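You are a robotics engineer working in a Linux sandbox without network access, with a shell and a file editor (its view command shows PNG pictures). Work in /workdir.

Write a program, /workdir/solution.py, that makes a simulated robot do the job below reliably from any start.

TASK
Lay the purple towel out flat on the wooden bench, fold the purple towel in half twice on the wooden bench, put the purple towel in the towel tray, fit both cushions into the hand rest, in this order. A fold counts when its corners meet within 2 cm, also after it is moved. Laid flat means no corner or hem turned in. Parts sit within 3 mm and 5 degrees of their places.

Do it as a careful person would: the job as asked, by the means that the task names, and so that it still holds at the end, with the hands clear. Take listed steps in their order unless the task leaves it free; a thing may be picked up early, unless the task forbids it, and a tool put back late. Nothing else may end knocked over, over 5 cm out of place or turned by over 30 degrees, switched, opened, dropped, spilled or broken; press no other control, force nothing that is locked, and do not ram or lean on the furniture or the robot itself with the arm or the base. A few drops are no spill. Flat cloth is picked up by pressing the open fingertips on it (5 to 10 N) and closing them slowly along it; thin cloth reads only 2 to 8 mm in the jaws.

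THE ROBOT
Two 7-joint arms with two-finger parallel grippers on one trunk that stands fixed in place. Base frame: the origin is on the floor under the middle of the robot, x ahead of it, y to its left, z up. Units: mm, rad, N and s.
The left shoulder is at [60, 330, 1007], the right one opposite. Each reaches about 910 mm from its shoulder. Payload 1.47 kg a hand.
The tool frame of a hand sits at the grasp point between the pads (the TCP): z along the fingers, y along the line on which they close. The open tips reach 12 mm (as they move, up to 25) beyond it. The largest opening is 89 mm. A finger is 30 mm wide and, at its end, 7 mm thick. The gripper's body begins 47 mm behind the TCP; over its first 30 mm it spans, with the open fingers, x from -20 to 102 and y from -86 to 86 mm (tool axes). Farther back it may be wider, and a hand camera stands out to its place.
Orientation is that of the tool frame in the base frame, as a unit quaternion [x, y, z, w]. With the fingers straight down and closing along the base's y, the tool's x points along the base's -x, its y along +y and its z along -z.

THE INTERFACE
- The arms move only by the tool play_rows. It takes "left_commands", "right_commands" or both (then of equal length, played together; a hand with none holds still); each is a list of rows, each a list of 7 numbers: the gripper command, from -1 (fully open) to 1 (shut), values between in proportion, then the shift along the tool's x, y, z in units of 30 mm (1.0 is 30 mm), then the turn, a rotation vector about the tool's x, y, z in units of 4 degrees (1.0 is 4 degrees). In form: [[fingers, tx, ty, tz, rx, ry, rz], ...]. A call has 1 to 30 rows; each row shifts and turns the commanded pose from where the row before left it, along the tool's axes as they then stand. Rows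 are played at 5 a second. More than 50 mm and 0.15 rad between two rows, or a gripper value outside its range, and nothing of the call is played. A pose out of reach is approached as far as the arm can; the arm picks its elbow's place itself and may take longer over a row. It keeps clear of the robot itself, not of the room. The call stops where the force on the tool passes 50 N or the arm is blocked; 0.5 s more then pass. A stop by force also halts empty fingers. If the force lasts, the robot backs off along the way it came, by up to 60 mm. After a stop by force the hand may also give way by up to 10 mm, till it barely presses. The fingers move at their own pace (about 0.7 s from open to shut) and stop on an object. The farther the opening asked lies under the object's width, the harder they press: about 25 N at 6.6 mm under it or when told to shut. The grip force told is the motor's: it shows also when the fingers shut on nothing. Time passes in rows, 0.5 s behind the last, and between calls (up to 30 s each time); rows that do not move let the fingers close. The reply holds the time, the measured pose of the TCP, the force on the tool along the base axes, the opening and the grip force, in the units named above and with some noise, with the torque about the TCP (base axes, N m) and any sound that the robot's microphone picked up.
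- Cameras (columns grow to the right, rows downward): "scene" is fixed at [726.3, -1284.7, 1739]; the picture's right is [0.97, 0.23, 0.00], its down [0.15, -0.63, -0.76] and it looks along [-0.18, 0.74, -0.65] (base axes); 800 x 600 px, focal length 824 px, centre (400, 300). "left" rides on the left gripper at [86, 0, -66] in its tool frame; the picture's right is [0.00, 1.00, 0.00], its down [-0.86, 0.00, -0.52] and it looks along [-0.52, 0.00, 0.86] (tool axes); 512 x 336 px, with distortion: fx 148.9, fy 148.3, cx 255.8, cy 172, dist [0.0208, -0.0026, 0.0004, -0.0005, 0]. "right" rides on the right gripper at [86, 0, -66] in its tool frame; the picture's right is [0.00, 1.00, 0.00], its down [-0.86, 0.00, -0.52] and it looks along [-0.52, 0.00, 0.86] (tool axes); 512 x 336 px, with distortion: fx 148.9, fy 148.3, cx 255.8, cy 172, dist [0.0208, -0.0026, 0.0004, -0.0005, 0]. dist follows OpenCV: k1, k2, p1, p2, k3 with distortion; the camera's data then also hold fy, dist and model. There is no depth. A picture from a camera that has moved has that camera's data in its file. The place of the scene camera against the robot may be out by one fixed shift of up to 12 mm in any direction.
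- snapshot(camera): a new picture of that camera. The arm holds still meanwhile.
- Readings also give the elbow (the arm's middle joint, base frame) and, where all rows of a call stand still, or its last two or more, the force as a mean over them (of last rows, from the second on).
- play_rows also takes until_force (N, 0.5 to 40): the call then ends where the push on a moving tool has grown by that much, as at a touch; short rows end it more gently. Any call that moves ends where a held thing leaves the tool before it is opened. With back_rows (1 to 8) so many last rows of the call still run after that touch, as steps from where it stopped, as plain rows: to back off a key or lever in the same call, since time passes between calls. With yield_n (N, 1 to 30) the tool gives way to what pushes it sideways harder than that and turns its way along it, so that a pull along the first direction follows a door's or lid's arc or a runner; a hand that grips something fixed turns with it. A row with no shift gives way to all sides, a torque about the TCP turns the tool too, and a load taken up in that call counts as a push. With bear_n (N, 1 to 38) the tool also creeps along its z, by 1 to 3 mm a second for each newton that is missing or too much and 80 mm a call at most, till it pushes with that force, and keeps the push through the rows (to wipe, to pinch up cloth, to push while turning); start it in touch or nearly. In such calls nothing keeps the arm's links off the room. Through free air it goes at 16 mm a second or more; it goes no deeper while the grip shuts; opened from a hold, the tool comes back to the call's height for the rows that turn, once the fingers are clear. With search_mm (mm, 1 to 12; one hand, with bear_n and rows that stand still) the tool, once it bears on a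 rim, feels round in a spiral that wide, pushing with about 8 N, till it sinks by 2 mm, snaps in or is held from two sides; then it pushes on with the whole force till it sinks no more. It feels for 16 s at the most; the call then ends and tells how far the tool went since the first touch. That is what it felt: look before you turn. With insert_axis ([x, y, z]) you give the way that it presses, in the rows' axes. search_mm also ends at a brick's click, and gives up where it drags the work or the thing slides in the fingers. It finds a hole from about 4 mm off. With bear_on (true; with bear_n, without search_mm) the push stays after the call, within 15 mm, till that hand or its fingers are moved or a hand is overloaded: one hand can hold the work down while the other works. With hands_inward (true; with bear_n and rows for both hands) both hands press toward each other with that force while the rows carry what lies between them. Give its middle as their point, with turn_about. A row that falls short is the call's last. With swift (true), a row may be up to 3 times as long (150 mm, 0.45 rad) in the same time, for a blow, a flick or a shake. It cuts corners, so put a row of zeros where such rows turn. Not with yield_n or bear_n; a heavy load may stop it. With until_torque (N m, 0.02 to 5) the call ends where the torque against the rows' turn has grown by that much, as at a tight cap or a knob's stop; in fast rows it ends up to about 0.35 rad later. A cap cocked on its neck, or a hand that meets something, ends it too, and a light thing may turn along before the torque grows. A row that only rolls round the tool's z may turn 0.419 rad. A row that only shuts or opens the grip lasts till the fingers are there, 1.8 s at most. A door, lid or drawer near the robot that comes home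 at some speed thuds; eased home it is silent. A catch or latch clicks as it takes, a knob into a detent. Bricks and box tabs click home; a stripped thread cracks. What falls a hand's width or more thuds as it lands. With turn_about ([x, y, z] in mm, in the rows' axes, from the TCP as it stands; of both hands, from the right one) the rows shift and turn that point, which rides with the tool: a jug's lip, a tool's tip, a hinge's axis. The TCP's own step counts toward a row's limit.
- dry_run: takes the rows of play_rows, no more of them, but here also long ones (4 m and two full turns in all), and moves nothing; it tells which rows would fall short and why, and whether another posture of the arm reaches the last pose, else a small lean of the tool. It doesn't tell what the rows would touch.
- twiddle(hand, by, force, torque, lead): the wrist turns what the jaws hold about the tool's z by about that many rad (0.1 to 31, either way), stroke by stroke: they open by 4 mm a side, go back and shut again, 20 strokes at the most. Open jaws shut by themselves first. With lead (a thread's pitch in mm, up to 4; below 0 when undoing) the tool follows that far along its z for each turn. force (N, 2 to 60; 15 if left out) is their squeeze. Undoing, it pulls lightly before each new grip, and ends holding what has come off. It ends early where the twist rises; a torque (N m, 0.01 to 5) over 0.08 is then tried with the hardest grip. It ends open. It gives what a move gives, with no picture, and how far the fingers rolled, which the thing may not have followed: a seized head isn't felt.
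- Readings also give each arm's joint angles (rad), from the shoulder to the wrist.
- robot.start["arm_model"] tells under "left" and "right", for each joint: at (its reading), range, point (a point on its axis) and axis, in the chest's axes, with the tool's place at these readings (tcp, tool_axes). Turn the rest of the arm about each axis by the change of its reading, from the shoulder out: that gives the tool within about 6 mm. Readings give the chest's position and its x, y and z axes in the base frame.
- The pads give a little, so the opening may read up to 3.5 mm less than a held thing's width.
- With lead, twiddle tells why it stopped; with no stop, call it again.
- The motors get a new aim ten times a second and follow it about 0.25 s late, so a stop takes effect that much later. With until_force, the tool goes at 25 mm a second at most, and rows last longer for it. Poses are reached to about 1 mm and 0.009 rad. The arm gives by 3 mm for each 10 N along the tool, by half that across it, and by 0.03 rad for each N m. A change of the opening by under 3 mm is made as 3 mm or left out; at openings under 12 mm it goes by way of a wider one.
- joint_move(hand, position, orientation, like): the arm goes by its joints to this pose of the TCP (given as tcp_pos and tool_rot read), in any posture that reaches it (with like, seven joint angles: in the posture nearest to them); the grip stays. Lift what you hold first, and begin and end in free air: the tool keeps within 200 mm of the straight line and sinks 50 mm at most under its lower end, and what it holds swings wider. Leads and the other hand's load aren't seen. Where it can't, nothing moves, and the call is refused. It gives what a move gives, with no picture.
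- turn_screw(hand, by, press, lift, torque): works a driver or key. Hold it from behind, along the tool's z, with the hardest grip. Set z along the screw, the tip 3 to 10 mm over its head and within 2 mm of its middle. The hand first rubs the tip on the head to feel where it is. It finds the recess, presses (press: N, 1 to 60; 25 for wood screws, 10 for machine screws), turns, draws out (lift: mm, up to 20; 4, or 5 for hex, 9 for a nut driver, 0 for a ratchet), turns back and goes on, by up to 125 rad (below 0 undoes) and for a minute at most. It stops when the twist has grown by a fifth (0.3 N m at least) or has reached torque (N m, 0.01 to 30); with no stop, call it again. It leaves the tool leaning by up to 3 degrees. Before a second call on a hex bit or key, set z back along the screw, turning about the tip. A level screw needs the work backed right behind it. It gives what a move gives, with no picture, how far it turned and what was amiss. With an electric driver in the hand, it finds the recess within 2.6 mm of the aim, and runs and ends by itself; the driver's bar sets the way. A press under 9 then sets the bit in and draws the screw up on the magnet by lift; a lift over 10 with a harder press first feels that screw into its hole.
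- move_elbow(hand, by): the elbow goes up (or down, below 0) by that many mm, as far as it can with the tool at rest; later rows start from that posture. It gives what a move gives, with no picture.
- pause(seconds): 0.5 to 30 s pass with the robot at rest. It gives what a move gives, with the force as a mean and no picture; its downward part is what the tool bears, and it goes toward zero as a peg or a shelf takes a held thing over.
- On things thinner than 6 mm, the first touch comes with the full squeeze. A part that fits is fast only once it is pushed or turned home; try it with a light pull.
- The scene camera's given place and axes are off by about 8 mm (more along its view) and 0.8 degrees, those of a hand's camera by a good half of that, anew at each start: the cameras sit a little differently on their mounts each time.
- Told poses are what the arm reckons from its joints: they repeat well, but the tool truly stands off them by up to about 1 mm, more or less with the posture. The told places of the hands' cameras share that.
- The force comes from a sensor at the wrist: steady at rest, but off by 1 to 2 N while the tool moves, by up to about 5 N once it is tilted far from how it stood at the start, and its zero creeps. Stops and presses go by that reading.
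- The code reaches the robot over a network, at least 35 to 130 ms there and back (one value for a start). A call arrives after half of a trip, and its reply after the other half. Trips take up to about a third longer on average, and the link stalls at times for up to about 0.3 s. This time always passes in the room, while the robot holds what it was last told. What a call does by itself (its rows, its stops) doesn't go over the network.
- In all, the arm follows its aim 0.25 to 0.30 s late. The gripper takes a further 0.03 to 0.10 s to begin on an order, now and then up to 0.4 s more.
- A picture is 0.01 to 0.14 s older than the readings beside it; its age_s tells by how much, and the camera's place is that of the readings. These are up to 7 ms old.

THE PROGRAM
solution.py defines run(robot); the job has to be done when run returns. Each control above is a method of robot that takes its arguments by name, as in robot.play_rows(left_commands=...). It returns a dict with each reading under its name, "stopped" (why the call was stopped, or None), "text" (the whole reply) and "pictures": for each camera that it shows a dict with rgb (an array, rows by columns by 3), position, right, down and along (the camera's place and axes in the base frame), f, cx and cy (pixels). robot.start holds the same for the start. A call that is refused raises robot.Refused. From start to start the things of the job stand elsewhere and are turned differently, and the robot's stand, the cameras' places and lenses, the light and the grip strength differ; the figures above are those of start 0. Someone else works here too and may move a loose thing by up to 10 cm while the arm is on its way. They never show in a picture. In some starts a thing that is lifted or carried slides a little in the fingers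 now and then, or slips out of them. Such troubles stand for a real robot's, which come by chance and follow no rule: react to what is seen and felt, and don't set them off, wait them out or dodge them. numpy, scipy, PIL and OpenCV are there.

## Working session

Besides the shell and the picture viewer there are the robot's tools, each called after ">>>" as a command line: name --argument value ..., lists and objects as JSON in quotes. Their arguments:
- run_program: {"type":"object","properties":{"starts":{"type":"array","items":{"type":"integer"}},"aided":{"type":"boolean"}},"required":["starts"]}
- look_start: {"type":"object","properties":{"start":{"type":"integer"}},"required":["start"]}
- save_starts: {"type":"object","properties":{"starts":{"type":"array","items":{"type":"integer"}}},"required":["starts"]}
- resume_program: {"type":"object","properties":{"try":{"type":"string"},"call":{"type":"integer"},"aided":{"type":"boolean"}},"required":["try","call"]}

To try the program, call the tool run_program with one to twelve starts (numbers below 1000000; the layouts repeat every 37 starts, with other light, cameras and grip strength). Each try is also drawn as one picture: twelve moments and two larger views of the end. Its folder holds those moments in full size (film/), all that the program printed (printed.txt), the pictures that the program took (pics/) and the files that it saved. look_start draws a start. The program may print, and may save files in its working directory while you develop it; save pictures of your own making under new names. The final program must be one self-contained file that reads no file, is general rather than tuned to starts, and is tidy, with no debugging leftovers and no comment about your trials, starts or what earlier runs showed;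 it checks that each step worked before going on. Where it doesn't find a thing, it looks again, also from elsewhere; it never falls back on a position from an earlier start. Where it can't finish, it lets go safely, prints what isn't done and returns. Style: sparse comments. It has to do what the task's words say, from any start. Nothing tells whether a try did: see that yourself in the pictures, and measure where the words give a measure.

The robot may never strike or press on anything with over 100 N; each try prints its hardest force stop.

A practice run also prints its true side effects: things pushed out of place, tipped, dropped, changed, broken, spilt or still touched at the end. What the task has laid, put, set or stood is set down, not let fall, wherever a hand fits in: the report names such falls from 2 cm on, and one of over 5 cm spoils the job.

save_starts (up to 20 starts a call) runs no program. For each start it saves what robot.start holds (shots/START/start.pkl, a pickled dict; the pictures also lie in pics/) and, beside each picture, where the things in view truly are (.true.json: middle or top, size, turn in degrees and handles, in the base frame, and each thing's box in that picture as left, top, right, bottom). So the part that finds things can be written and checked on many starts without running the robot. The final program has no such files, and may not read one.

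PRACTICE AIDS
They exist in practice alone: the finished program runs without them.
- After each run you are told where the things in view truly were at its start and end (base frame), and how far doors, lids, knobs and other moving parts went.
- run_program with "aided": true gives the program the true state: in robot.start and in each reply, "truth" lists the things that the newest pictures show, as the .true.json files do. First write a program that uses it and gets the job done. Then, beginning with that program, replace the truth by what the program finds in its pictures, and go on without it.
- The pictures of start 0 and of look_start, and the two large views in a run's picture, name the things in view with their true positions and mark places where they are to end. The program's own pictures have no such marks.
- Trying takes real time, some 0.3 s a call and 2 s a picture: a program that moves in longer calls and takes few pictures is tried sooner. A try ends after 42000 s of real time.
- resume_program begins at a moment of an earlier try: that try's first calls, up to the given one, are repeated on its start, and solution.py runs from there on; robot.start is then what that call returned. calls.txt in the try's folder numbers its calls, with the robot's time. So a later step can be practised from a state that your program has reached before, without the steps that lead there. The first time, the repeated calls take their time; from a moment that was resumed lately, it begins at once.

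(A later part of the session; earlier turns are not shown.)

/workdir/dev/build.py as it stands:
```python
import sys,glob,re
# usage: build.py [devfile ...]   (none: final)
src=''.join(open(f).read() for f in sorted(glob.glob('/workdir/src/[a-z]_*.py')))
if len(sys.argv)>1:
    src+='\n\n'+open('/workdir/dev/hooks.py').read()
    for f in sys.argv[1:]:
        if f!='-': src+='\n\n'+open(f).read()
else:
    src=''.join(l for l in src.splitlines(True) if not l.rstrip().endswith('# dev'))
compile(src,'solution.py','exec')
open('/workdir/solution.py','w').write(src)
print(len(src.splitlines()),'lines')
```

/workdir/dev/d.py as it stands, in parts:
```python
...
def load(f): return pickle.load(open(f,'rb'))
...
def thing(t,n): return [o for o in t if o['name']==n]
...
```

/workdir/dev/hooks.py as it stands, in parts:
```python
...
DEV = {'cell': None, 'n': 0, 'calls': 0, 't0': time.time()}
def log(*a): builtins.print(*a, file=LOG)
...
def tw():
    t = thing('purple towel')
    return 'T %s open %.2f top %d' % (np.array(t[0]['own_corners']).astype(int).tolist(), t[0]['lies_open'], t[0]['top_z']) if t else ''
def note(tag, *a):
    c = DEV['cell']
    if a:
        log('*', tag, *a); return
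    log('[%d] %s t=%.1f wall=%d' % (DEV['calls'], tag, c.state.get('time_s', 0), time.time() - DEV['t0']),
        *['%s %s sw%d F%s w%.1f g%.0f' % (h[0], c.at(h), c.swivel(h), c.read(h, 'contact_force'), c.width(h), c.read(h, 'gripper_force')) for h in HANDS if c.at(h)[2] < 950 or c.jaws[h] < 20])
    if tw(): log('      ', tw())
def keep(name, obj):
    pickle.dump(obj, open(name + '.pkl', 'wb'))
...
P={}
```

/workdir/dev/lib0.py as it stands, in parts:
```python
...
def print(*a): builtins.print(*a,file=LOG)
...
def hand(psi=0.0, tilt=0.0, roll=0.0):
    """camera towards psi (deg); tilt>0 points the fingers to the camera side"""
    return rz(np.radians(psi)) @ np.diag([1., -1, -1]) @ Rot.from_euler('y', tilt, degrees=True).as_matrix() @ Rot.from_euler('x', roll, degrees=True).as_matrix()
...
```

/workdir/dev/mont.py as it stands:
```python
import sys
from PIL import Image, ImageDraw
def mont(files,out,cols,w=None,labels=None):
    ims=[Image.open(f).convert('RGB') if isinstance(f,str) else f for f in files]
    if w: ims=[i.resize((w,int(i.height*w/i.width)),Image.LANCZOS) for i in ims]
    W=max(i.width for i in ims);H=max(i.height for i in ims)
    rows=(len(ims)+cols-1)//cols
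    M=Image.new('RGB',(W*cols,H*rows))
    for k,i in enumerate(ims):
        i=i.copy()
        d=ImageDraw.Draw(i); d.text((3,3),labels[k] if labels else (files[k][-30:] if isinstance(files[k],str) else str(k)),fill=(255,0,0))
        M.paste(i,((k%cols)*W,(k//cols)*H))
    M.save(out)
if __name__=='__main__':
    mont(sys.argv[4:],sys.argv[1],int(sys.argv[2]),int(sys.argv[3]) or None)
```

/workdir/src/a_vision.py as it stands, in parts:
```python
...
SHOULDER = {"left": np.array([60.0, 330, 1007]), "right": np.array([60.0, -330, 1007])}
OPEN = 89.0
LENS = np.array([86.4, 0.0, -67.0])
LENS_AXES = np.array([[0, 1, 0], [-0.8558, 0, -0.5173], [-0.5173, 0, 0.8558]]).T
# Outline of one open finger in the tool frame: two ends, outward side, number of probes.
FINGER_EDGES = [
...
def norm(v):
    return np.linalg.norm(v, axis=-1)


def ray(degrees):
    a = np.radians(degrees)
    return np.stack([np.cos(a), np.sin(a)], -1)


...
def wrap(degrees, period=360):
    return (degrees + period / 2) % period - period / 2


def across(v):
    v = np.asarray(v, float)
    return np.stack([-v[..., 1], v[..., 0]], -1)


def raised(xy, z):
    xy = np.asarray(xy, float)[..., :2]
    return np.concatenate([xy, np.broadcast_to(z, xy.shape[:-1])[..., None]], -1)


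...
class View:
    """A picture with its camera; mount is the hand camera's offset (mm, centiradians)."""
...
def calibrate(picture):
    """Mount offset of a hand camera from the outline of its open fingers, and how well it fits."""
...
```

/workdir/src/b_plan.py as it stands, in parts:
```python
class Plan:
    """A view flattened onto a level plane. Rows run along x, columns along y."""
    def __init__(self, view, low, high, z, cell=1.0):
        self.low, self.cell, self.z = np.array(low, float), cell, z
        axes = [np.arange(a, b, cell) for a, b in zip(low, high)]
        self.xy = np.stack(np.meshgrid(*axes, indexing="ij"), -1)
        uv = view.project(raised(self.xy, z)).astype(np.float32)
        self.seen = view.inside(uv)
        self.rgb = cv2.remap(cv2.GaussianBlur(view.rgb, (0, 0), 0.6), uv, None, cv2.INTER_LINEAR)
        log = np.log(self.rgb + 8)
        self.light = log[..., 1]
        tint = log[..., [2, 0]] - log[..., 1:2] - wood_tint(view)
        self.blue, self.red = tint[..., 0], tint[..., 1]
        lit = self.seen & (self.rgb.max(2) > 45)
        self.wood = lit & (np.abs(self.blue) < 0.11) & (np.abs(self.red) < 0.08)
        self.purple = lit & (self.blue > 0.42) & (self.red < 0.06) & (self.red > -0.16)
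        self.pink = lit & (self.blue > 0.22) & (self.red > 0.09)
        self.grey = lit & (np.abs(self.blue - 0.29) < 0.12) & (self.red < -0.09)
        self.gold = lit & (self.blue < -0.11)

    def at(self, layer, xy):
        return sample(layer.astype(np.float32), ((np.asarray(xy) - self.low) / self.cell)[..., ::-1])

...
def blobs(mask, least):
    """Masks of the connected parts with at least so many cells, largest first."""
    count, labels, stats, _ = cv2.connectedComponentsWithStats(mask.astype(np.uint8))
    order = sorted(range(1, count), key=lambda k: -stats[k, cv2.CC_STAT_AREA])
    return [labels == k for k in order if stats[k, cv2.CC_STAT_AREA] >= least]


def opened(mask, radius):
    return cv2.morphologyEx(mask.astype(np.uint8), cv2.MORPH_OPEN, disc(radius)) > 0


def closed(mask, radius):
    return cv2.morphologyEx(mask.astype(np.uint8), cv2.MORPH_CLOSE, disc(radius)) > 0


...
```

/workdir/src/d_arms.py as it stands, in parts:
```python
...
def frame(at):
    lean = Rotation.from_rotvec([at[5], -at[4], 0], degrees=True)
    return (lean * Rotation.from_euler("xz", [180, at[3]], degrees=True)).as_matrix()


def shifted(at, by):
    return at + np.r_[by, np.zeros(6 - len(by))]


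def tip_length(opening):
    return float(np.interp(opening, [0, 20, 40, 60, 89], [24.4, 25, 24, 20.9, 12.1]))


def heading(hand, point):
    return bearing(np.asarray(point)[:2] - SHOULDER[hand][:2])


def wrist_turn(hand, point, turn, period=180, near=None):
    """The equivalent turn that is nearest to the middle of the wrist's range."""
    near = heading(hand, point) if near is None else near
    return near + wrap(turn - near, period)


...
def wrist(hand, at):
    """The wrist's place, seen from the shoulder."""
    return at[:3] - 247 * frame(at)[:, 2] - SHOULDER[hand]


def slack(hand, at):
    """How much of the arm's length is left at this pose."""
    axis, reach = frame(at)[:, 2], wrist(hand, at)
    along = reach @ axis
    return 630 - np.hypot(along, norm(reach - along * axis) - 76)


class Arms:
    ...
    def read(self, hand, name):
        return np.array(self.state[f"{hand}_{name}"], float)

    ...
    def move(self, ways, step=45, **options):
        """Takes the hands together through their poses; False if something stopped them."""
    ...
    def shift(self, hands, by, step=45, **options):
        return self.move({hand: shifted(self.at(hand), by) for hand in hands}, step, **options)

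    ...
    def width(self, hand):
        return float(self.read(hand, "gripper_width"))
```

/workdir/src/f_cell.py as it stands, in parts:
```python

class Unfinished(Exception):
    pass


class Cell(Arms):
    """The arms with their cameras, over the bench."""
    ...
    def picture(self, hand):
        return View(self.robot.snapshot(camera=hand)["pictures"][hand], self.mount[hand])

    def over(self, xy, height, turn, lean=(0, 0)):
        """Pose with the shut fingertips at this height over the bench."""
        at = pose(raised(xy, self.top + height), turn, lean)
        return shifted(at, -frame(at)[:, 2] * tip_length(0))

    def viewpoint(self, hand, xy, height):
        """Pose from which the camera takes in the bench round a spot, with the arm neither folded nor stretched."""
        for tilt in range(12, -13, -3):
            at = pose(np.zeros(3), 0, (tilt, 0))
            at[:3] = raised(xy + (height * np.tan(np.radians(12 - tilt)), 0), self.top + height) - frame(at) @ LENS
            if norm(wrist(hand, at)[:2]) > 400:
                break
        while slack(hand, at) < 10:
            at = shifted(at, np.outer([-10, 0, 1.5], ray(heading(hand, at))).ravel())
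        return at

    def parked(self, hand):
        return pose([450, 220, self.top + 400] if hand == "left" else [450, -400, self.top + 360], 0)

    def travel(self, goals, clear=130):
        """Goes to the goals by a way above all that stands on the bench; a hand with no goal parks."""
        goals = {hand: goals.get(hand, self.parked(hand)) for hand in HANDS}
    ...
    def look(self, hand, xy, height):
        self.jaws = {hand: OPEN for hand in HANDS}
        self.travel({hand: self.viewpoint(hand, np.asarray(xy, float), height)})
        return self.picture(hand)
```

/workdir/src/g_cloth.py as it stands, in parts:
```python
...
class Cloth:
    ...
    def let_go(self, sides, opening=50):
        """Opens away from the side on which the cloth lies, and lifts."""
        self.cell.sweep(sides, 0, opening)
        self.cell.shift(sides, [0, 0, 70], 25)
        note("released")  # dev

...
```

View /workdir/view/a.png

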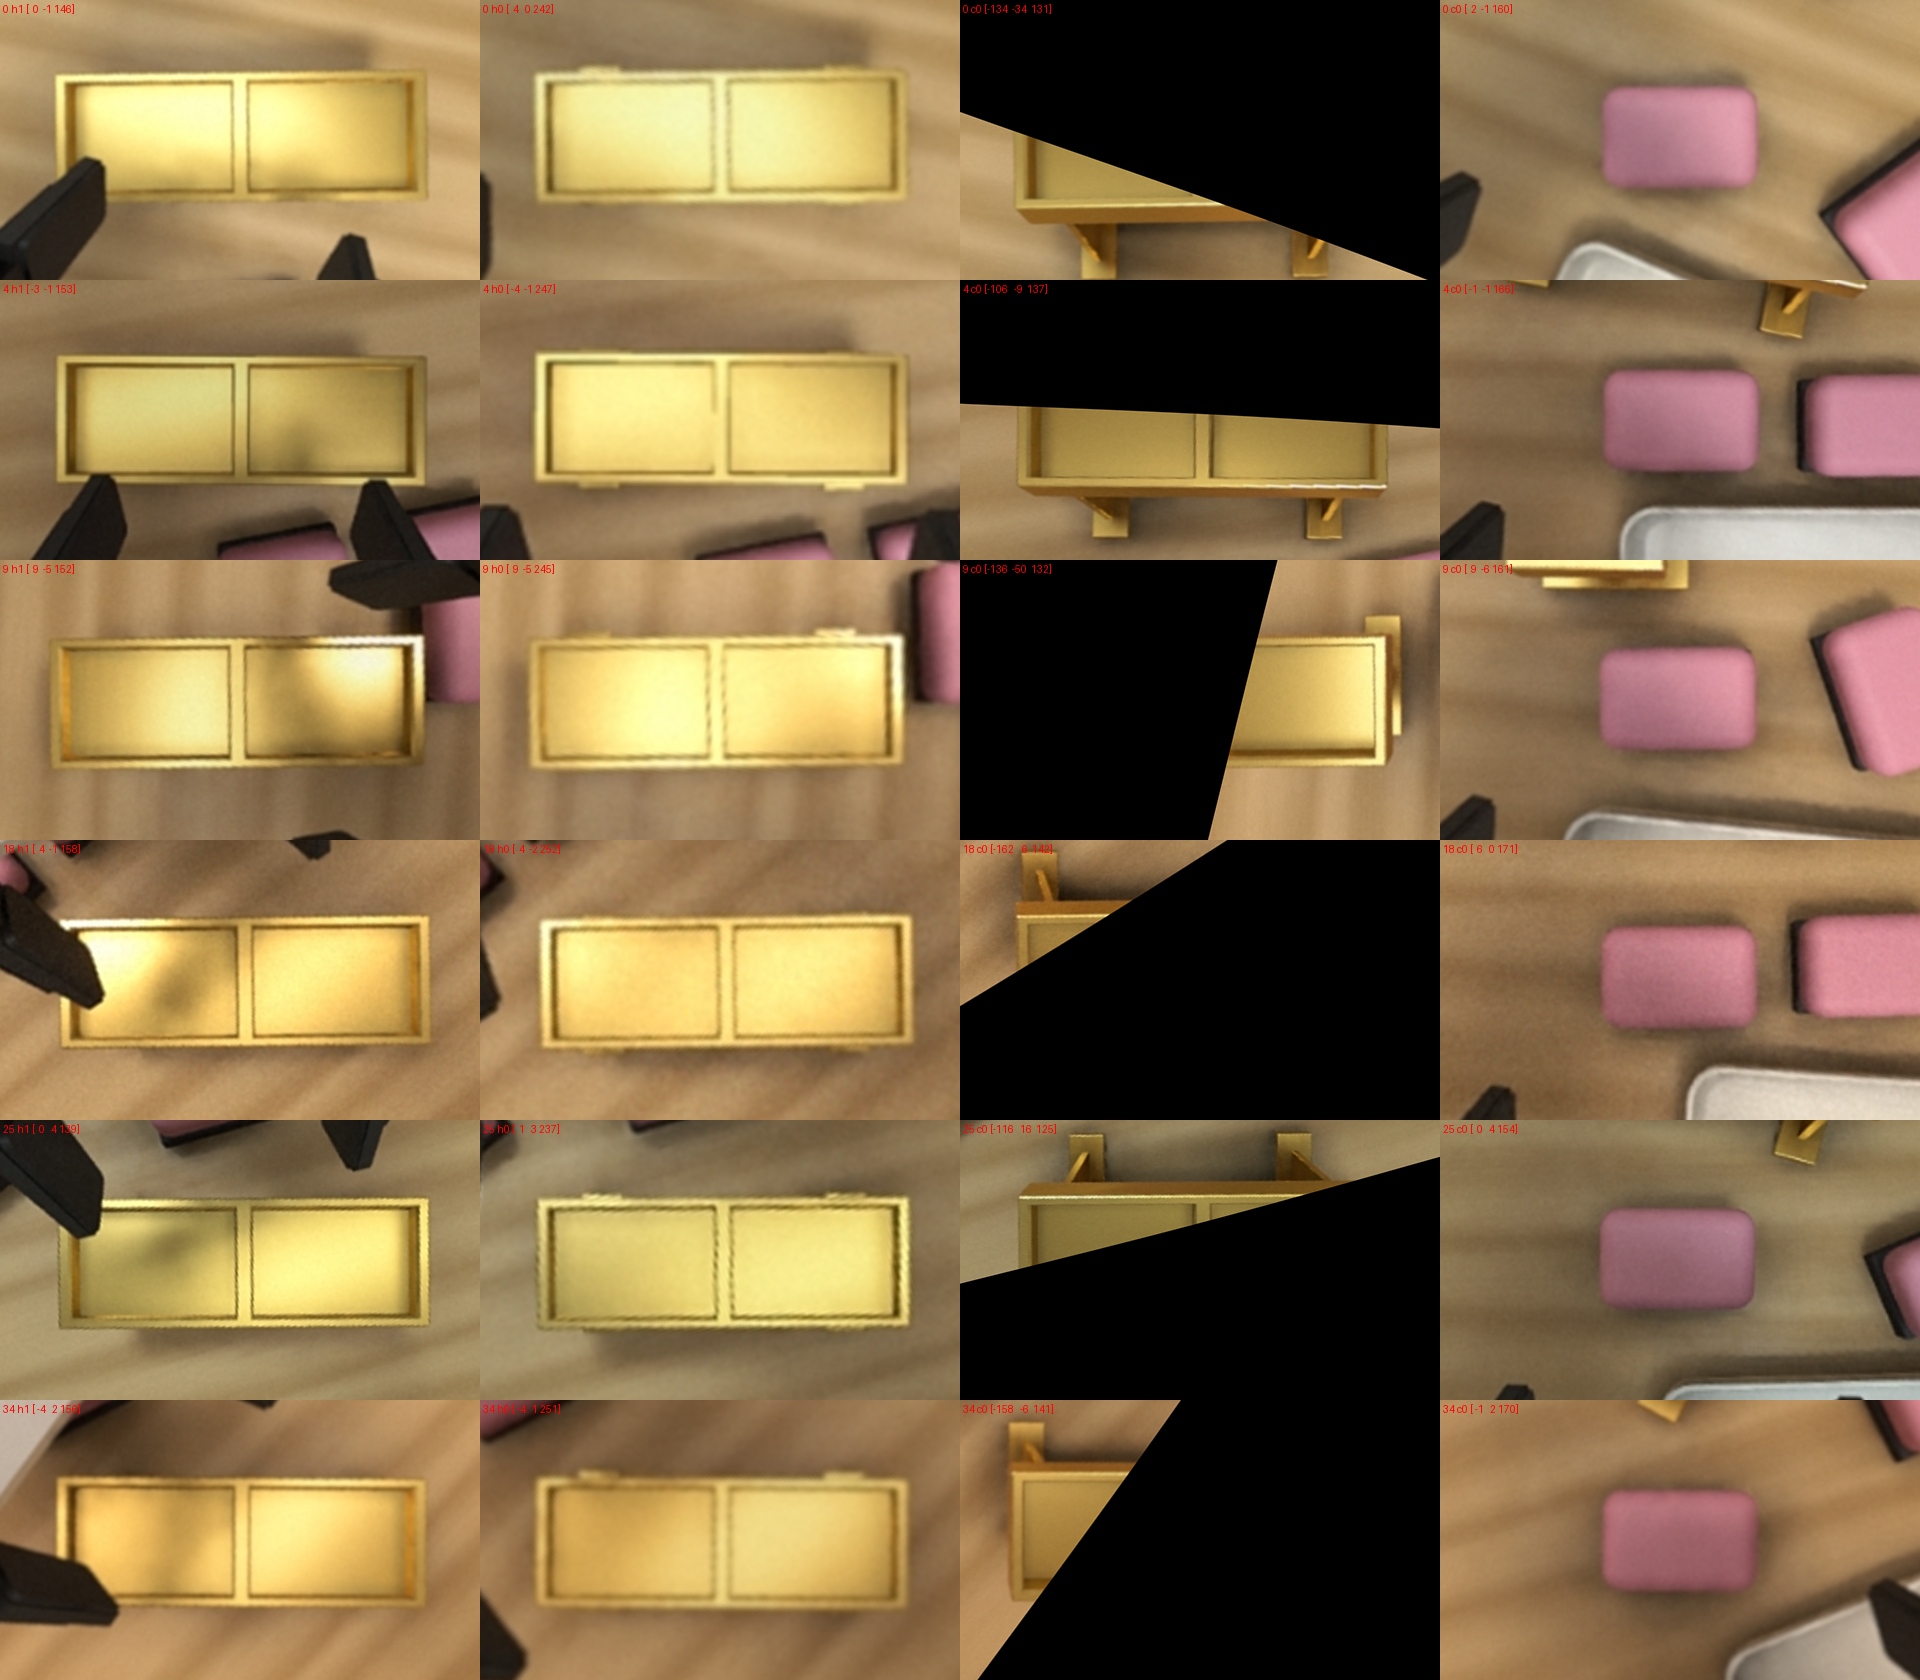

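```bash
cd /workdir && cat > src/c_things.py <<'EOF'


class Box:
    """A thing with a rectangular outline; turn is the bearing of its long side, fit how plain that outline was."""

    def __init__(self, middle, turn, size, height, fit=0.0):
        self.middle, self.turn, self.size, self.height, self.fit = np.array(middle), turn, np.array(size), height, fit

    def own(self, xy):
        return turned(xy - self.middle, -self.turn)

    def gap(self, xy):
        return norm(np.maximum(np.abs(self.own(xy)) - self.size / 2, 0))

    def settled(self, plan, layer, rectangles, full):
        """The box shifted to where the sides of these (middle, half size) rectangles lie on edges of the layer."""
        outs = np.repeat(ray(np.arange(4) * 90), 15, 0)
        unit_square = outs + across(outs) * np.tile(np.linspace(-0.75, 0.75, 15), 4)[:, None]
        probes = np.vstack([middle + unit_square * half for middle, half in rectangles])
        outs = np.tile(outs, (len(rectangles), 1))
        best, grid = np.r_[self.middle, self.turn], np.array(list(product(range(-4, 5), repeat=3)))
        for step in (2.5, 0.8, 0.25):
            trials = best + grid * step * (1, 1, 0.7)
            sides = [plan.at(layer, trials[:, None, :2] + turned(probes + outs * off, trials[:, 2:])) for off in (-1.2, 1.2)]
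            score = np.tanh(norm((sides[0] - sides[1]).reshape(len(grid), len(probes), -1)) / full).mean(1)
            best = trials[np.argmax(score - 1e-4 * norm(grid))]
        return Box(best[:2], best[2], self.size, self.height, score.max())


def boxes_in(plan, mask, height, least):
    """The smallest rectangles round the blobs of a mask, largest first."""
    found = []
    for blob in blobs(mask, least / plan.cell ** 2):
        middle, size, turn = cv2.minAreaRect(plan.xy[blob].astype(np.float32))
        found.append(Box(middle, turn + 90 * (size[1] > size[0]), sorted(size, reverse=True), height))
    return found


def close_plan(view, box, top):
    reach = norm(box.size) / 2 + 20
    return Plan(view, box.middle - reach, box.middle + reach, top + box.height, 0.7)


def tray_in(view, top):
    plan = Plan(view, (150, -900), (1000, 100), top + TRAY[2], 2.0)
    for box in boxes_in(plan, closed(opened(plan.grey, 1), 2), TRAY[2], 15000):
        if (np.abs(box.size - TRAY[:2]) < 22).all():
            plan = close_plan(view, box, top)
            box = Box(box.middle, box.turn, TRAY[:2], TRAY[2])
            return box.settled(plan, ndimage.gaussian_filter(plan.grey * 1.0, 3), [(0, box.size / 2)], 0.4)


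def rest_in(view, top):
    plan = Plan(view, (350, -900), (1050, 100), top + REST[2], 1.5)
    gold = closed(opened(plan.gold | plan.glint, 1), 3)
    found = []
    for box in boxes_in(plan, gold, REST[2], 1500)[:3]:
        box.size = np.array(REST[:2])
        plan = close_plan(view, box, top)
        rectangles = [(0, box.size / 2)] + [((side * POCKET_STEP, 0), POCKET / 2) for side in (-1, 1)]
        found.append(box.settled(plan, np.log(plan.rgb + 8), rectangles, 0.3))
    return max(found, key=lambda box: box.fit, default=None)


def cushion_at(view, top, guess):
    """The cushion near a guess, from the outline of its pad, whose flanks show on the camera's side."""
    plan = close_plan(view, guess, top)
    eye = guess.own(view.place[:2])
    shrink = 1 - PAD[2] / (view.place[2] - plan.z + PAD[2])
    low, high = (way(side * PAD[:2] / 2, eye + (side * PAD[:2] / 2 - eye) * shrink) for way, side in ((np.minimum, -1), (np.maximum, 1)))
    return guess.settled(plan, ndimage.gaussian_filter(plan.pink * 1.0, 2), [((low + high) / 2, (high - low) / 2)], 0.5)


def cushions_in(view, top, height):
    plan = Plan(view, (250, -900), (1050, 100), top + height, 1.5)
    return boxes_in(plan, opened(plan.pink, 3), height, 1200)
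EOF
python3 - <<'EOF'
import re
p='/workdir/src/a_vision.py'; s=open(p).read()
s=s.replace('''OPEN = 89.0
''','''OPEN = 89.0
TRAY, REST, CUSHION = np.array([[270.0, 220, 22], [186, 64, 58], [81, 53, 33]])
PAD, POCKET, POCKET_STEP = np.array([77.5, 50, 19]), np.array([84.0, 56]), 46.0
''')
s=s.replace('''def raised(xy, z):''','''def turned(v, degrees):
    return v[..., :1] * ray(degrees) + v[..., 1:] * ray(np.add(degrees, 90))


def raised(xy, z):''')
open(p,'w').write(s)
p='/workdir/src/b_plan.py'; s=open(p).read()
s=s.replace('''        self.gold = lit & (self.blue < -0.11)
''','''        self.gold = lit & (self.blue < -0.11)
        self.glint = lit & (self.rgb[..., 1] > 225) & (self.rgb[..., 2] < 215)
''')
open(p,'w').write(s)
EOF
cat > /tmp/v4.py <<'EOF'
exec(open('/workdir/dev/d.py').read())
import time
np.set_printoptions(precision=1, suppress=True, linewidth=200, legacy='1.25')
def err(b,t,name,off=0):
    os_=thing(t,name)
    if b is None: return 'none'
    if not os_: return 'notruth %.2f'%b.fit
    o=min(os_,key=lambda o:norm(np.array(o['centre'][:2])-b.middle))
    return '%s %.1f f%.2f'%(b.middle-o['centre'][:2],wrap(b.turn-o['yaw']-off,180),b.fit)
t0=time.time()
for s in (0,1,2,4,6,7,9,16,18,25,31,34):
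    m=calibrate(load(f'shots/{s}/start.pkl')['pictures']['right'])[0]
    out='%d'%s
    for n in ('h0','h1'):
        p,t,r=load(f'runs/007_start{s}/{n}.pkl'); v=View(p,m)
        out+=' | %s %s'%(n,err(rest_in(v,740),t,'hand rest'))
    p,t,r=load(f'runs/007_start{s}/over.pkl'); v=View(p,m)
    out+=' | tray '+err(tray_in(v,740),t,'towel tray',90)
    print(out); out='     '
    for n in ('over','c0','cr'):
        p,t,r=load(f'runs/007_start{s}/{n}.pkl'); v=View(p,m)
        out+=' |'+n
        for b in cushions_in(v,740,28):
            b.size=CUSHION[:2]
            out+=' '+err(cushion_at(v,740,b),t,'cushion')
    print(out)
print(time.time()-t0)
EOF
python3 /tmp/v4.py
```

```text
0 | h0 [ 5.5 -0.4] 0.5 f0.65 | h1 [ 1.9 -0.7] 0.6 f0.77 | tray [3.5 0.3] 0.6 f0.78
      |over [1.1 0.9] 0.7 f0.78 [2.1 1.3] -1.1 f0.52 |c0 [1.8 1.2] 0.3 f0.77 [1.5 0.8] 0.2 f0.79 |cr [-0.6  1.6] 0.7 f0.75
1 | h0 [ 4.7 -1.6] -0.2 f0.72 | h1 [ 4.5 15.9] 0.9 f0.84 | tray [ 2.4 -0.8] 0.3 f0.78
      |over [1.  0.3] 0.2 f0.73 [0.1 0.2] 0.7 f0.70 |c0 [ 1.  -0.5] -0.2 f0.79 [0.2 0.1] 0.4 f0.77 |cr [-1.2  0.5] -0.1 f0.76
2 | h0 [ 3.2 -0.3] -0.2 f0.81 | h1 [ 2.9 -0.1] 0.0 f0.91 | tray [ 3.7 -1.1] 0.0 f0.73
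      |over [ 0.5 -1.2] -0.4 f0.77 [ 1.8 -0.7] 0.7 f0.77 |c0 [2.5 0.4] 0.4 f0.77 [1.2 0.2] -0.3 f0.78 |cr [ 1.2 -0.6] 0.0 f0.76
4 | h0 [ 3.3 -0.1] 0.7 f0.72 | h1 [0.3 0.3] 0.1 f0.87 | tray [1.6 1.5] -0.2 f0.77
      |over [-0.8  1. ] -0.5 f0.74 [-0.2  0.2] -0.2 f0.69 |c0 [-1.   0.5] -0.4 f0.76 [-0.3 -0.5] -0.2 f0.76 |cr [-1.7  0.6] -0.4 f0.70
6 | h0 [-1.   2.1] 0.3 f0.66 | h1 [1.1 0.2] 0.6 f0.73 | tray [ 2.9 -0.7] 0.1 f0.78
      |over [0.6 0. ] 0.3 f0.78 [ 0.5 -0.5] 0.8 f0.76 |c0 [1.2 0.6] -0.2 f0.77 [0.9 0.4] 0.6 f0.79 |cr [-1.7  0.6] -0.2 f0.77
7 | h0 [1.5 0.8] -0.4 f0.84 | h1 [1.1 0.2] 0.0 f0.87 | tray [ 1.7 -0.4] -0.2 f0.77
      |over [-1.   0.2] -0.7 f0.76 [-0.5 -1.5] 0.2 f0.81 |c0 [0.2 0.1] -0.4 f0.80 [ 1.1 -1. ] -0.1 f0.80 |cr [-0.2 -0.5] -0.6 f0.80
9 | h0 [2.9 2. ] 0.5 f0.70 | h1 [2.3 0.8] 0.7 f0.84 | tray [2.2 0.9] 0.2 f0.78
      |over [1.3 1.2] 0.2 f0.77 [0.5 2.1] 0.2 f0.70 |c0 [2.  1.4] -0.4 f0.76 [0.9 1.2] 0.6 f0.73 |cr [-0.5  2.8] -0.2 f0.71
16 | h0 [3.5 1.4] 0.1 f0.71 | h1 [-0.1  0.4] 0.2 f0.75 | tray [2.1 0.9] 0.1 f0.71
      |over [0.  1.7] 0.5 f0.74 [-1.   0.4] 0.7 f0.69 |c0 [-0.1  1.6] -0.0 f0.80 [-0.5 -0.5] 0.6 f0.81 |cr [-0.5  0.3] -0.1 f0.78
18 | h0 [2.4 3.5] 0.7 f0.78 | h1 [1.5 0.1] 0.8 f0.83 | tray [3.8 2. ] 0.1 f0.78
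      |over [3.2 2.5] 0.2 f0.77 [2.  1.2] 0.6 f0.69 |c0 [2.5 2. ] 0.2 f0.78 [1.5 0.5] 0.6 f0.77 |cr [1.2 2.8] 0.2 f0.74
25 | h0 [0.9 2.7] 0.3 f0.84 | h1 [2.4 1.9] 0.8 f0.87 | tray [2.  1.5] 0.3 f0.78
      |over [0.  2.5] 0.2 f0.75 [-0.9  1. ] -0.4 f0.76 |c0 [2.1 1.9] -0.8 f0.75 [0.8 1.5] -0.3 f0.81 |cr [-0.2  1.4] 0.1 f0.79
31 | h0 [0.6 2.1] -0.3 f0.86 | h1 [1.2 1.5] -0.0 f0.89 | tray [2.7 1.2] -0.1 f0.71
      |over [0.8 1.6] -0.4 f0.70 [0.4 0.6] 0.5 f0.70 |c0 [1.2 0.8] -1.6 f0.76 [0.3 0.9] 0.4 f0.78 |cr [-0.5  1.6] -0.3 f0.76
34 | h0 [-0.1  2.4] -0.3 f0.66 | h1 [1.4 0.4] -0.3 f0.77 | tray [ 1.8 -2.2] -0.3 f0.77
      |over [-0.6 -0.6] 0.3 f0.76 [-0.6 -2.4] -1.0 f0.78 |c0 [-0.   0.5] 0.1 f0.79 [0.1 0.2] -0.4 f0.77 |cr [-0.6 -0.1] 0.4 f0.74
17.085137128829956
```

```bash
cd /workdir && python3 - <<'EOF'
p='/workdir/src/c_things.py'; s=open(p).read()
a=s.index('    def settled'); b=s.index('def boxes_in')
s=s[:a]+'''    def settled(self, plan, rectangles):
        """The box shifted to where each (layer, middle, half size) is higher inside its sides than outside."""
        outs = np.repeat(ray(np.arange(4) * 90), 15, 0)
        square = outs + across(outs) * np.tile(np.linspace(-0.75, 0.75, 15), 4)[:, None]
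        best, grid = np.r_[self.middle, self.turn], np.array(list(product(range(-4, 5), repeat=3)))
        for step in (2.0, 0.7, 0.25):
            trials, score = best + grid * step * (1, 1, 0.7), 0
            for layer, middle, half in rectangles:
                inner, outer = (plan.at(layer, trials[:, None, :2] + turned(middle + square * half + outs * off, trials[:, 2:]))
                                for off in (-1.2, 1.2))
                score += np.tanh(inner - outer).mean(1) / len(rectangles)
            best = trials[np.argmax(score - 1e-4 * norm(grid))]
        return Box(best[:2], best[2], self.size, self.height, score.max())


'''+s[b:]
s=s.replace("box.settled(plan, ndimage.gaussian_filter(plan.grey * 1.0, 3), [(0, box.size / 2)], 0.4)","box.settled(plan, [(ndimage.gaussian_filter(plan.grey * 2.5, 3), 0, box.size / 2)])")
s=s.replace('''        rectangles = [(0, box.size / 2)] + [((side * POCKET_STEP, 0), POCKET / 2) for side in (-1, 1)]
        found.append(box.settled(plan, np.log(plan.rgb + 8), rectangles, 0.3))
''','''        pockets = [(-4 * plan.light, (side * POCKET_STEP, 0), POCKET / 2) for side in (-1, 1)]
        found.append(box.settled(plan, [(3 * plan.light - 5 * plan.blue, 0, box.size / 2)] + pockets))
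''')
s=s.replace("guess.settled(plan, ndimage.gaussian_filter(plan.pink * 1.0, 2), [((low + high) / 2, (high - low) / 2)], 0.5)","guess.settled(plan, [(ndimage.gaussian_filter(plan.pink * 2.0, 2), (low + high) / 2, (high - low) / 2)])")
open(p,'w').write(s)
EOF
python3 /tmp/v4.py | grep h0
cat > /tmp/v5.py <<'EOF'
exec(open('/workdir/dev/d.py').read())
np.set_printoptions(precision=2, suppress=True, linewidth=200, legacy='1.25')
# mean profiles across the rest
PX=[];PY=[]
for s in (0,2,4,6,7,9,16,18,25,31,34):
    m=calibrate(load(f'shots/{s}/start.pkl')['pictures']['right'])[0]
    p,t,r=load(f'runs/007_start{s}/h1.pkl'); v=View(p,m); b=rest_in(v,740); pl=close_plan(v,b,740)
    u=np.arange(-100,100.1,1.);w=np.arange(-40,40.1,1.)
    G=b.middle+turned(np.stack(np.meshgrid(u,w,indexing='ij'),-1),b.turn)
    L=pl.at(pl.light,G); B=pl.at(pl.blue,G)
    PX.append([np.median(L[:,25:56],1),np.median(B[:,25:56],1)]); PY.append([np.median(L[20:180],0),np.median(B[20:180],0)])
PX=np.median(PX,0);PY=np.median(PY,0)
PX=(PX+PX[:,::-1])/2;PY=(PY+PY[:,::-1])/2
print(u[100:110],PX[:,100:110],u[178:],PX[:,178:],w[60:],PY[:,60:],sep='\n')
EOF
python3 /tmp/v5.py
```

```text
0 | h0 [2.2 0. ] 0.5 f0.38 | h1 [2.  0.6] 0.7 f0.55 | tray [3.5 0.3] 0.6 f0.78
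1 | h0 [ 1.5 -0.2] -0.2 f0.50 | h1 [ 1.2 17.5] 0.3 f0.60 | tray [ 2.4 -0.8] 0.2 f0.78
2 | h0 [2.3 0.1] -0.1 f0.58 | h1 [0.3 0.2] 0.1 f0.65 | tray [ 3.7 -1.1] 0.0 f0.73
4 | h0 [1.  0.1] -0.5 f0.51 | h1 [0.4 0.5] 0.0 f0.65 | tray [1.4 1.5] -0.3 f0.77
6 | h0 [ 0.7 -0.7] 0.3 f0.45 | h1 [ 0.3 -0.3] 0.4 f0.56 | tray [ 2.9 -0.7] 0.1 f0.78
7 | h0 [1.  0.5] 0.2 f0.55 | h1 [ 0.6 -1. ] 0.0 f0.68 | tray [ 1.7 -0.6] -0.2 f0.77
9 | h0 [2.1 0.9] 0.7 f0.41 | h1 [1.2 0.7] 0.6 f0.60 | tray [2.2 0.9] 0.2 f0.78
16 | h0 [0.3 0.3] -0.3 f0.50 | h1 [0.  0.7] -0.2 f0.51 | tray [1.9 0.9] 0.0 f0.71
18 | h0 [2.7 2.1] 0.7 f0.48 | h1 [2.1 1.2] 0.7 f0.64 | tray [3.8 2. ] 0.1 f0.78
25 | h0 [1.7 1.4] 0.4 f0.54 | h1 [2.1 1.9] 0.7 f0.67 | tray [2.  1.6] 0.3 f0.78
31 | h0 [1.6 0.8] -0.3 f0.54 | h1 [1.1 1.1] -0.0 f0.68 | tray [2.9 1.2] -0.1 f0.71
34 | h0 [ 1.5 -0.4] -0.4 f0.38 | h1 [ 0.8 -0.4] -0.4 f0.59 | tray [ 1.8 -2.2] -0.3 f0.77
[0. 1. 2. 3. 4. 5. 6. 7. 8. 9.]
[[ 5.45  5.45  5.39  5.26  5.19  5.23  5.35  5.39  5.39  5.39]
 [-0.17 -0.16 -0.17 -0.22 -0.26 -0.22 -0.19 -0.18 -0.19 -0.19]]
[ 78.  79.  80.  81.  82.  83.  84.  85.  86.  87.  88.  89.  90.  91.  92.  93.  94.  95.  96.  97.  98.  99. 100.]
[[ 5.1   5.06  5.02  4.96  4.87  4.71  4.64  4.62  4.68  4.87  5.    5.11  5.13  5.04  4.94  4.88  4.84  4.86  4.88  4.89  4.91  4.91  4.92]
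 [-0.26 -0.26 -0.27 -0.29 -0.36 -0.54 -0.65 -0.65 -0.59 -0.4  -0.26 -0.23 -0.19 -0.17 -0.16 -0.13 -0.04  0.01  0.02  0.03  0.03  0.03  0.02]]
[20. 21. 22. 23. 24. 25. 26. 27. 28. 29. 30. 31. 32. 33. 34. 35. 36. 37. 38. 39. 40.]
[[ 5.27  5.25  5.23  5.21  5.19  5.14  4.99  4.81  4.92  5.13  5.21  5.14  4.93  4.78  4.75  4.75  4.76  4.77  4.78  4.79  4.81]
 [-0.24 -0.24 -0.24 -0.23 -0.22 -0.23 -0.31 -0.41 -0.33 -0.22 -0.17 -0.16 -0.17 -0.11 -0.02  0.02  0.03  0.03  0.03  0.04  0.04]]
```

```bash
cd /workdir && python3 - <<'EOF'
p='/workdir/src/a_vision.py'; s=open(p).read()
s=s.replace("[186, 64, 58]","[185.5, 64.5, 58]").replace("np.array([84.0, 56]), 46.0","np.array([84.5, 56]), 45.5")
open(p,'w').write(s)
p='/workdir/src/c_things.py'; s=open(p).read()
s=s.replace('''    return max(found, key=lambda box: box.fit, default=None)
''','''    return max((box for box in found if box.fit > 0.22), key=lambda box: box.fit, default=None)
''')
open(p,'w').write(s)
p='/workdir/src/f_cell.py'; s=open(p).read()
a=s.index('    def viewpoint'); b=s.index('    def parked')
s=s[:a]+'''    def viewpoint(self, hand, xy, height):
        """Pose from which the camera takes in the bench round a spot, with the arm neither folded nor stretched."""
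        def tilted(tilt):
            at = pose(np.zeros(3), 0, (tilt, 0))
            ahead = height * np.tan(np.radians(max(12 - tilt, 0)))
            return shifted(at, raised(xy + (ahead, 0), self.top + height) - frame(at) @ LENS)

        def strain(at):
            return abs(at[4] - 12) + max(400 - norm(wrist(hand, at)[:2]), 0) + max(10 - slack(hand, at), 0)

        at = min(map(tilted, range(-12, 34, 3)), key=strain)
        while slack(hand, at) < 5:
            at = shifted(at, np.outer([-10, 0, 1.5], ray(heading(hand, at))).ravel())
        return at

'''+s[b:]
s+='''
    def locate(self, finder, name, height, hint=None):
        """Looks for a thing, from elsewhere if need be, until it is seen lying right under the camera."""
        spots = list(OVERVIEWS)
        for _ in range(len(spots) + 6):
            if hint is None and not spots:
                break
            view = self.look("right", spots.pop(0), 360) if hint is None else self.look("right", hint, height)
            box = finder(view, self.top)
            if box is not None and hint is not None and norm(box.middle - hint) < 12:
                return box, view
            hint = None if box is None else box.middle
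        raise Unfinished(f"the {name} is not in sight")
'''
s=s.replace('''

class Unfinished''','''

OVERVIEWS = [(690, -430), (500, -480), (760, -250), (680, -640), (520, -220)]


class Unfinished''',1)
open(p,'w').write(s)
EOF
cat > src/i_cushions.py <<'EOF'


SEAT = REST[2] - 9
CARRY = SEAT + CUSHION[2] + 14
PAD_LEVEL = CUSHION[2] - 5


class Grip:
    """A way to hold a level cushion: across its width or its length, with the fingers leaning along their pads."""

    def __init__(self, lengthwise, lean, sides):
        self.lengthwise, self.lean, self.sides = lengthwise, lean, sides
        self.width = CUSHION[0 if lengthwise else 1]
        self.opening = min(self.width + 14, OPEN)

    def pose(self, top, box, base, stage):
        """The hand's pose for a cushion at the box's place, base above the bench; stage is 0 to take it, 1 to set it."""
        turn = wrist_turn("right", box.middle, box.turn + 90 * self.lengthwise + self.sides[stage], 360)
        level = top + base + 18 + 8 * np.sin(np.radians(self.lean))
        at = pose(raised(box.middle, level), turn, ray(turn) * self.lean)
        return shifted(at, -frame(at)[:, 2] * tip_length(self.width))

    def cost(self, top, cushion, base, pocket, others):
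        take = self.pose(top, cushion, base, 0)
        fingers = np.array([(x * wide, y * (self.opening / 2 + out), tip_length(self.opening) - back)
                            for wide, out, back in ((15, 7, 0), (9, 14, 18), (9, 24, 48)) for x in (-1, 1) for y in (-1, 1)])
        fingers = take[:3] + fingers @ frame(take).T
        cost = self.lean + 15 * self.lengthwise
        cost += sum(8 * np.maximum(5 - box.gap(fingers[:, :2]), 0) @ (fingers[:, 2] < top + box.height + 5) for box in others)
        for at in (self.pose(top, cushion, CARRY, 0), self.pose(top, pocket, CARRY, 1)):
            twist = abs(at[3] - heading("right", at))
            cost += 8 * max(3 - slack("right", at), 0) + 0.03 * twist + 3 * max(twist - 125, 0)
        return cost


class Fitter:
    """Seats the cushions in the hand rest."""

    def __init__(self, cell, tray):
        self.cell, self.tray, self.rest = cell, tray, None

    def pockets(self):
        """Looks at the rest; gives its pockets, the far one first, and the cushion that lies on each."""
        cell = self.cell
        self.rest, view = cell.locate(rest_in, "hand rest", REST[2] + 170, self.rest and self.rest.middle)
        rest = self.rest
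        pockets = [Box(rest.middle + side * POCKET_STEP * ray(rest.turn), rest.turn, CUSHION[:2], SEAT + PAD_LEVEL)
                   for side in (-1, 1)]
        pockets.sort(key=lambda pocket: -norm(pocket.middle - SHOULDER["right"][:2]))
        found = [cushion_at(view, cell.top, pocket) for pocket in pockets]
        note("pockets", rest.middle, round(rest.turn, 1), round(rest.fit, 2), [(p.own(f.middle), round(wrap(f.turn - p.turn, 180), 1), round(f.fit, 2)) for p, f in zip(pockets, found)])  # dev
        keep_pic("rest")  # dev
        return pockets, [box if box.fit > 0.45 else None for box in found]

    def loose(self):
        """The cushions that lie on the bench."""
        for spot in [self.rest.middle - (110, 0)] + OVERVIEWS:
            view = self.cell.look("right", spot, 300)
            up = [box for box in cushions_in(view, self.cell.top, SEAT + PAD_LEVEL) if self.rest.gap(box.middle) == 0]
            eye, shrink = view.place[:2], 1 - SEAT / (view.place[2] - self.cell.top - PAD_LEVEL)
            found = [box for box in cushions_in(view, self.cell.top, PAD_LEVEL)
                     if all(norm(eye + (box.middle - eye) * shrink - other.middle) > 20 for other in up)]
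            keep_pic("loose")  # dev
            if found:
                return found
        raise Unfinished("a cushion is not in sight")

    def take(self, cushion, base, pocket, others):
        """Picks a cushion up; gives the grip, or None if it is not in the hand."""
        cell = self.cell
        grips = [Grip(*way) for way in product((0, 1), range(0, 46, 5), product((0, 180), repeat=2))]
        grip = min(grips, key=lambda grip: grip.cost(cell.top, cushion, base, pocket, others))
        note("grip", grip.lengthwise, grip.lean, grip.sides, round(grip.cost(cell.top, cushion, base, pocket, others)))  # dev
        cell.jaws["right"] = OPEN
        cell.travel({"right": grip.pose(cell.top, cushion, base + 62, 0)})
        seen = cushion_at(cell.picture("right"), cell.top, Box(cushion.middle, cushion.turn, CUSHION[:2], base + PAD_LEVEL))
        keep_pic("hover")  # dev
        note("seen", seen.middle, round(seen.turn, 1), round(seen.fit, 2), cushion.own(seen.middle))  # dev
        if seen.fit < 0.45:
            return None
        cell.jaws["right"] = grip.opening
        cell.move({"right": grip.pose(cell.top, seen, base + 25, 0)}, 12)
        if cell.move({"right": grip.pose(cell.top, seen, base, 0)}, until_force=8):
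            cell.grip(["right"], grip.width - 10)
        note("closed")  # dev
        if abs(cell.width("right") - grip.width + 2) < 4:
            cell.move({"right": grip.pose(cell.top, seen, CARRY, 0)}, 25)
            return grip
        self.release(grip)

    def release(self, grip):
        self.cell.grip(["right"], min(grip.width + 3, OPEN) if grip.lengthwise else grip.opening)
        self.cell.shift(["right"], [0, 0, 30], 10)
        note("released")  # dev

    def holds(self, grip):
        return self.cell.width("right") > grip.width - 7

    def height(self, grip, pocket):
        """How far the held cushion is above its seat."""
        return self.cell.at("right")[2] - grip.pose(self.cell.top, pocket, SEAT, 1)[2]

    def insert(self, grip, pocket):
        """Lowers the held cushion into the pocket, feeling for it if it meets the rim; True if it went in."""
        cell, above = self.cell, REST[2] + 12
        cell.move({"right": [grip.pose(cell.top, pocket, base, 1) for base in (CARRY, above)]}, 25)
        held = cushion_at(cell.picture("right"), cell.top, Box(pocket.middle, pocket.turn, CUSHION[:2], above + PAD_LEVEL))
        keep_pic("held")  # dev
        note("above")  # dev
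        note("held", pocket.own(held.middle), round(wrap(held.turn - pocket.turn, 180), 1), round(held.fit, 2))  # dev
        if not self.holds(grip):
            return False
        down = (frame(cell.at("right")).T @ (0, 0, -1)).tolist()
        cell.move({"right": grip.pose(cell.top, pocket, SEAT - 4, 1)}, 3, until_force=5)
        note("touch", round(self.height(grip, pocket), 1))  # dev
        note("touch")  # dev
        if 3.5 < self.height(grip, pocket) < 16:
            cell.grip(["right"], *[cell.jaws["right"]] * 3, bear_n=15, search_mm=7, insert_axis=down)
            note("search", round(self.height(grip, pocket), 1))  # dev
            note("search")  # dev
        cell.shift(["right"], [0, 0, -14], 2, until_force=P.get("press", 15))
        note("push", round(self.height(grip, pocket), 1))  # dev
        note("push")  # dev
        return True

    def press(self, pocket):
        """Presses a cushion home with the shut fingers; gives how much it then stands proud."""
        cell, way = self.cell, heading("right", pocket.middle)
        lean = next(lean for lean in range(0, 46, 5)
                    if lean == 45 or slack("right", cell.over(pocket.middle, CARRY + 10, way, ray(way) * lean)) > 3)
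        corner = 15 * np.array([-np.cos(np.radians(lean)), np.sin(np.radians(lean))]) * (lean > 0)
        seated = cell.over(pocket.middle - ray(way) * corner[0], SEAT + CUSHION[2] + corner[1], way, ray(way) * lean)
        cell.jaws["right"] = 0
        cell.travel({"right": shifted(seated, [0, 0, 20])})
        cell.move({"right": shifted(seated, [0, 0, -12])}, 3, until_force=P.get("press", 15))
        proud = cell.at("right")[2] - seated[2]
        note("proud", round(proud, 1), lean)  # dev
        note("pressed")  # dev
        cell.shift(["right"], [0, 0, 30], 15)
        return proud

    def fit(self):
        cell = self.cell
        for _ in range(P.get("rounds", 5)):
            pockets, lying = self.pockets()
            if all(lying):
                return True
            pocket = pockets[lying.index(None)]
            cushions = self.loose()
            grip = self.take(cushions[0], 0, pocket, cushions[1:] + [self.rest, self.tray])
            if grip and self.insert(grip, pocket):
                self.release(grip)
                self.press(pocket)
        return False
EOF
python3 - <<'EOF'
p='/workdir/dev/hooks.py'; s=open(p).read()
s=s.replace('''    if tw(): log('      ', tw())
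def keep(''','''    if P.get('things'): log('      ', things())
    elif tw(): log('      ', tw())
def things():
    R = thing('hand rest')
    if R: DEV['rest'] = R[0]
    R = DEV.get('rest')
    if not R: return 'Q'
    c = np.array(R['centre'][:2])
    return 'Q rest %s %s t%s ' % (R['centre'], R['yaw'], R['tilt']) + ' '.join('c%s %s t%s rel%s' % (o['centre'], o['yaw'], o['tilt'], turned(np.array(o['centre'][:2]) - c, -R['yaw'])) for o in thing('cushion'))
def keep_pic(name):
    DEV['k'] = DEV.get('k', 0) + 1
    keep('p%02d_%s' % (DEV['k'], name), (DEV['pic'], DEV.get('truth'), DEV['mount']))
def keep(''')
open(p,'w').write(s)
EOF
cat > dev/e7.py <<'EOF'
def run(robot):
    P.update(things=1)
    cell = Cell(robot)
    try:
        tray,_=cell.locate(tray_in,'tray',330)
        log('tray',tray.middle,tray.turn,tray.fit,thing('towel tray'))
        log('FITTED',Fitter(cell,tray).fit())
    except Exception:
        log(traceback.format_exc())
    note('end')
EOF
python3 dev/build.py dev/e7.py
```

```text
1235 lines
```

>>> run_program --starts '[0,9,18,22]' --aided true

```text
start 0: the program ran to its end; ended at 113 s after 76 calls; force stops 0; side effects: none; picture: runs/017_start0/film.png
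truly, at the start (base frame, mm): purple towel middle [491.0, 141.0, 762.0], its own corners [[407.0, 194.0, 743.0], [494.0, 86.0, 743.0], [607.0, 109.0, 743.0], [438.0, 219.0, 755.0]], 26% lying open; wooden bench top [730.0, -145.0, 740.0], turned 90.0 degrees; mani tray top [500.0, -501.0, 744.0], turned -94.0 degrees; hand rest middle [845.0, -401.0, 769.0], turned -79.0 degrees; cushion middle [708.0, -434.0, 756.0], turned -70.0 degrees; cushion middle [711.0, -568.0, 756.0], turned -34.0 degrees; towel tray middle [500.0, -501.0, 751.0], turned -94.0 degrees
truly, at the end (base frame, mm): purple towel middle [491.0, 141.0, 762.0], its own corners [[407.0, 194.0, 743.0], [494.0, 86.0, 743.0], [607.0, 109.0, 743.0], [438.0, 219.0, 755.0]], 26% lying open; wooden bench top [730.0, -145.0, 740.0], turned 90.0 degrees; mani tray top [500.0, -501.0, 744.0], turned -94.0 degrees; hand rest middle [845.0, -401.0, 769.0], turned -79.0 degrees; cushion middle [708.0, -434.0, 756.0], turned -70.0 degrees; cushion middle [778.0, -581.0, 756.0], turned -31.0 degrees; towel tray middle [500.0, -501.0, 751.0], turned -94.0 degrees

start 9: the program ran to its end; ended at 114 s after 80 calls; force stops 0; side effects: none; picture: runs/017_start9/film.png
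truly, at the start (base frame, mm): purple towel middle [481.0, 165.0, 761.0], its own corners [[418.0, 242.0, 743.0], [457.0, 109.0, 743.0], [576.0, 89.0, 743.0], [512.0, 314.0, 744.0]], 29% lying open; wooden bench top [730.0, -145.0, 740.0], turned 90.0 degrees; mani tray top [487.0, -515.0, 744.0], turned -93.0 degrees; hand rest middle [835.0, -424.0, 769.0], turned -178.0 degrees; cushion middle [689.0, -468.0, 756.0], turned -87.0 degrees; cushion middle [698.0, -580.0, 756.0], turned 22.0 degrees; towel tray middle [487.0, -515.0, 751.0], turned -93.0 degrees
truly, at the end (base frame, mm): purple towel middle [481.0, 165.0, 761.0], its own corners [[418.0, 242.0, 743.0], [457.0, 109.0, 743.0], [576.0, 89.0, 743.0], [512.0, 314.0, 744.0]], 29% lying open; wooden bench top [730.0, -145.0, 740.0], turned 90.0 degrees; mani tray top [487.0, -515.0, 744.0], turned -93.0 degrees; hand rest middle [835.0, -424.0, 769.0], turned -178.0 degrees; cushion middle [689.0, -468.0, 756.0], turned -87.0 degrees; cushion middle [697.0, -574.0, 756.0], turned 22.0 degrees; towel tray middle [487.0, -515.0, 751.0], turned -93.0 degrees

start 18: the program ran to its end; ended at 102 s after 78 calls; force stops 0; side effects: none; picture: runs/017_start18/film.png
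truly, at the start (base frame, mm): purple towel middle [543.0, 135.0, 762.0], its own corners [[498.0, 225.0, 743.0], [513.0, 85.0, 743.0], [622.0, 41.0, 743.0], [543.0, 226.0, 753.0]], 26% lying open; wooden bench top [730.0, -145.0, 740.0], turned 90.0 degrees; mani tray top [489.0, -534.0, 744.0], turned -94.0 degrees; hand rest middle [847.0, -435.0, 769.0], turned 49.0 degrees; cushion middle [678.0, -428.0, 756.0], turned -90.0 degrees; cushion middle [683.0, -534.0, 756.0], turned -89.0 degrees
truly, at the end (base frame, mm): purple towel middle [543.0, 135.0, 762.0], its own corners [[498.0, 225.0, 743.0], [513.0, 85.0, 743.0], [622.0, 41.0, 743.0], [543.0, 226.0, 753.0]], 26% lying open; wooden bench top [730.0, -145.0, 740.0], turned 90.0 degrees; mani tray top [489.0, -534.0, 744.0], turned -94.0 degrees; hand rest middle [847.0, -435.0, 769.0], turned 49.0 degrees; cushion middle [678.0, -428.0, 756.0], turned -90.0 degrees; cushion middle [691.0, -598.0, 756.0], turned -89.0 degrees; towel tray middle [489.0, -534.0, 751.0], turned -94.0 degrees

start 22: the program ran to its end; ended at 116 s after 73 calls; force stops 0; side effects: none; picture: runs/017_start22/film.png
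truly, at the start (base frame, mm): purple towel middle [434.0, 335.0, 762.0], its own corners [[378.0, 419.0, 743.0], [409.0, 282.0, 743.0], [523.0, 251.0, 743.0], [425.0, 423.0, 752.0]], 26% lying open; wooden bench top [630.0, 5.0, 740.0], turned 90.0 degrees; mani tray top [400.0, -340.0, 744.0], turned -90.0 degrees; hand rest middle [695.0, -340.0, 769.0], turned -90.0 degrees; cushion middle [586.0, -256.0, 756.0], turned 76.0 degrees; cushion middle [592.0, -364.0, 756.0], turned 72.0 degrees
truly, at the end (base frame, mm): purple towel middle [434.0, 335.0, 762.0], its own corners [[378.0, 419.0, 743.0], [409.0, 282.0, 743.0], [523.0, 251.0, 743.0], [425.0, 423.0, 752.0]], 26% lying open; wooden bench top [630.0, 5.0, 740.0], turned 90.0 degrees; mani tray top [400.0, -340.0, 744.0], turned -90.0 degrees; hand rest middle [695.0, -340.0, 769.0], turned -90.0 degrees; cushion middle [697.0, -385.0, 806.0], turned -90.0 degrees; cushion middle [695.0, -276.0, 811.0], turned 90.0 degrees; towel tray middle [400.0, -340.0, 751.0], turned -90.0 degrees
```

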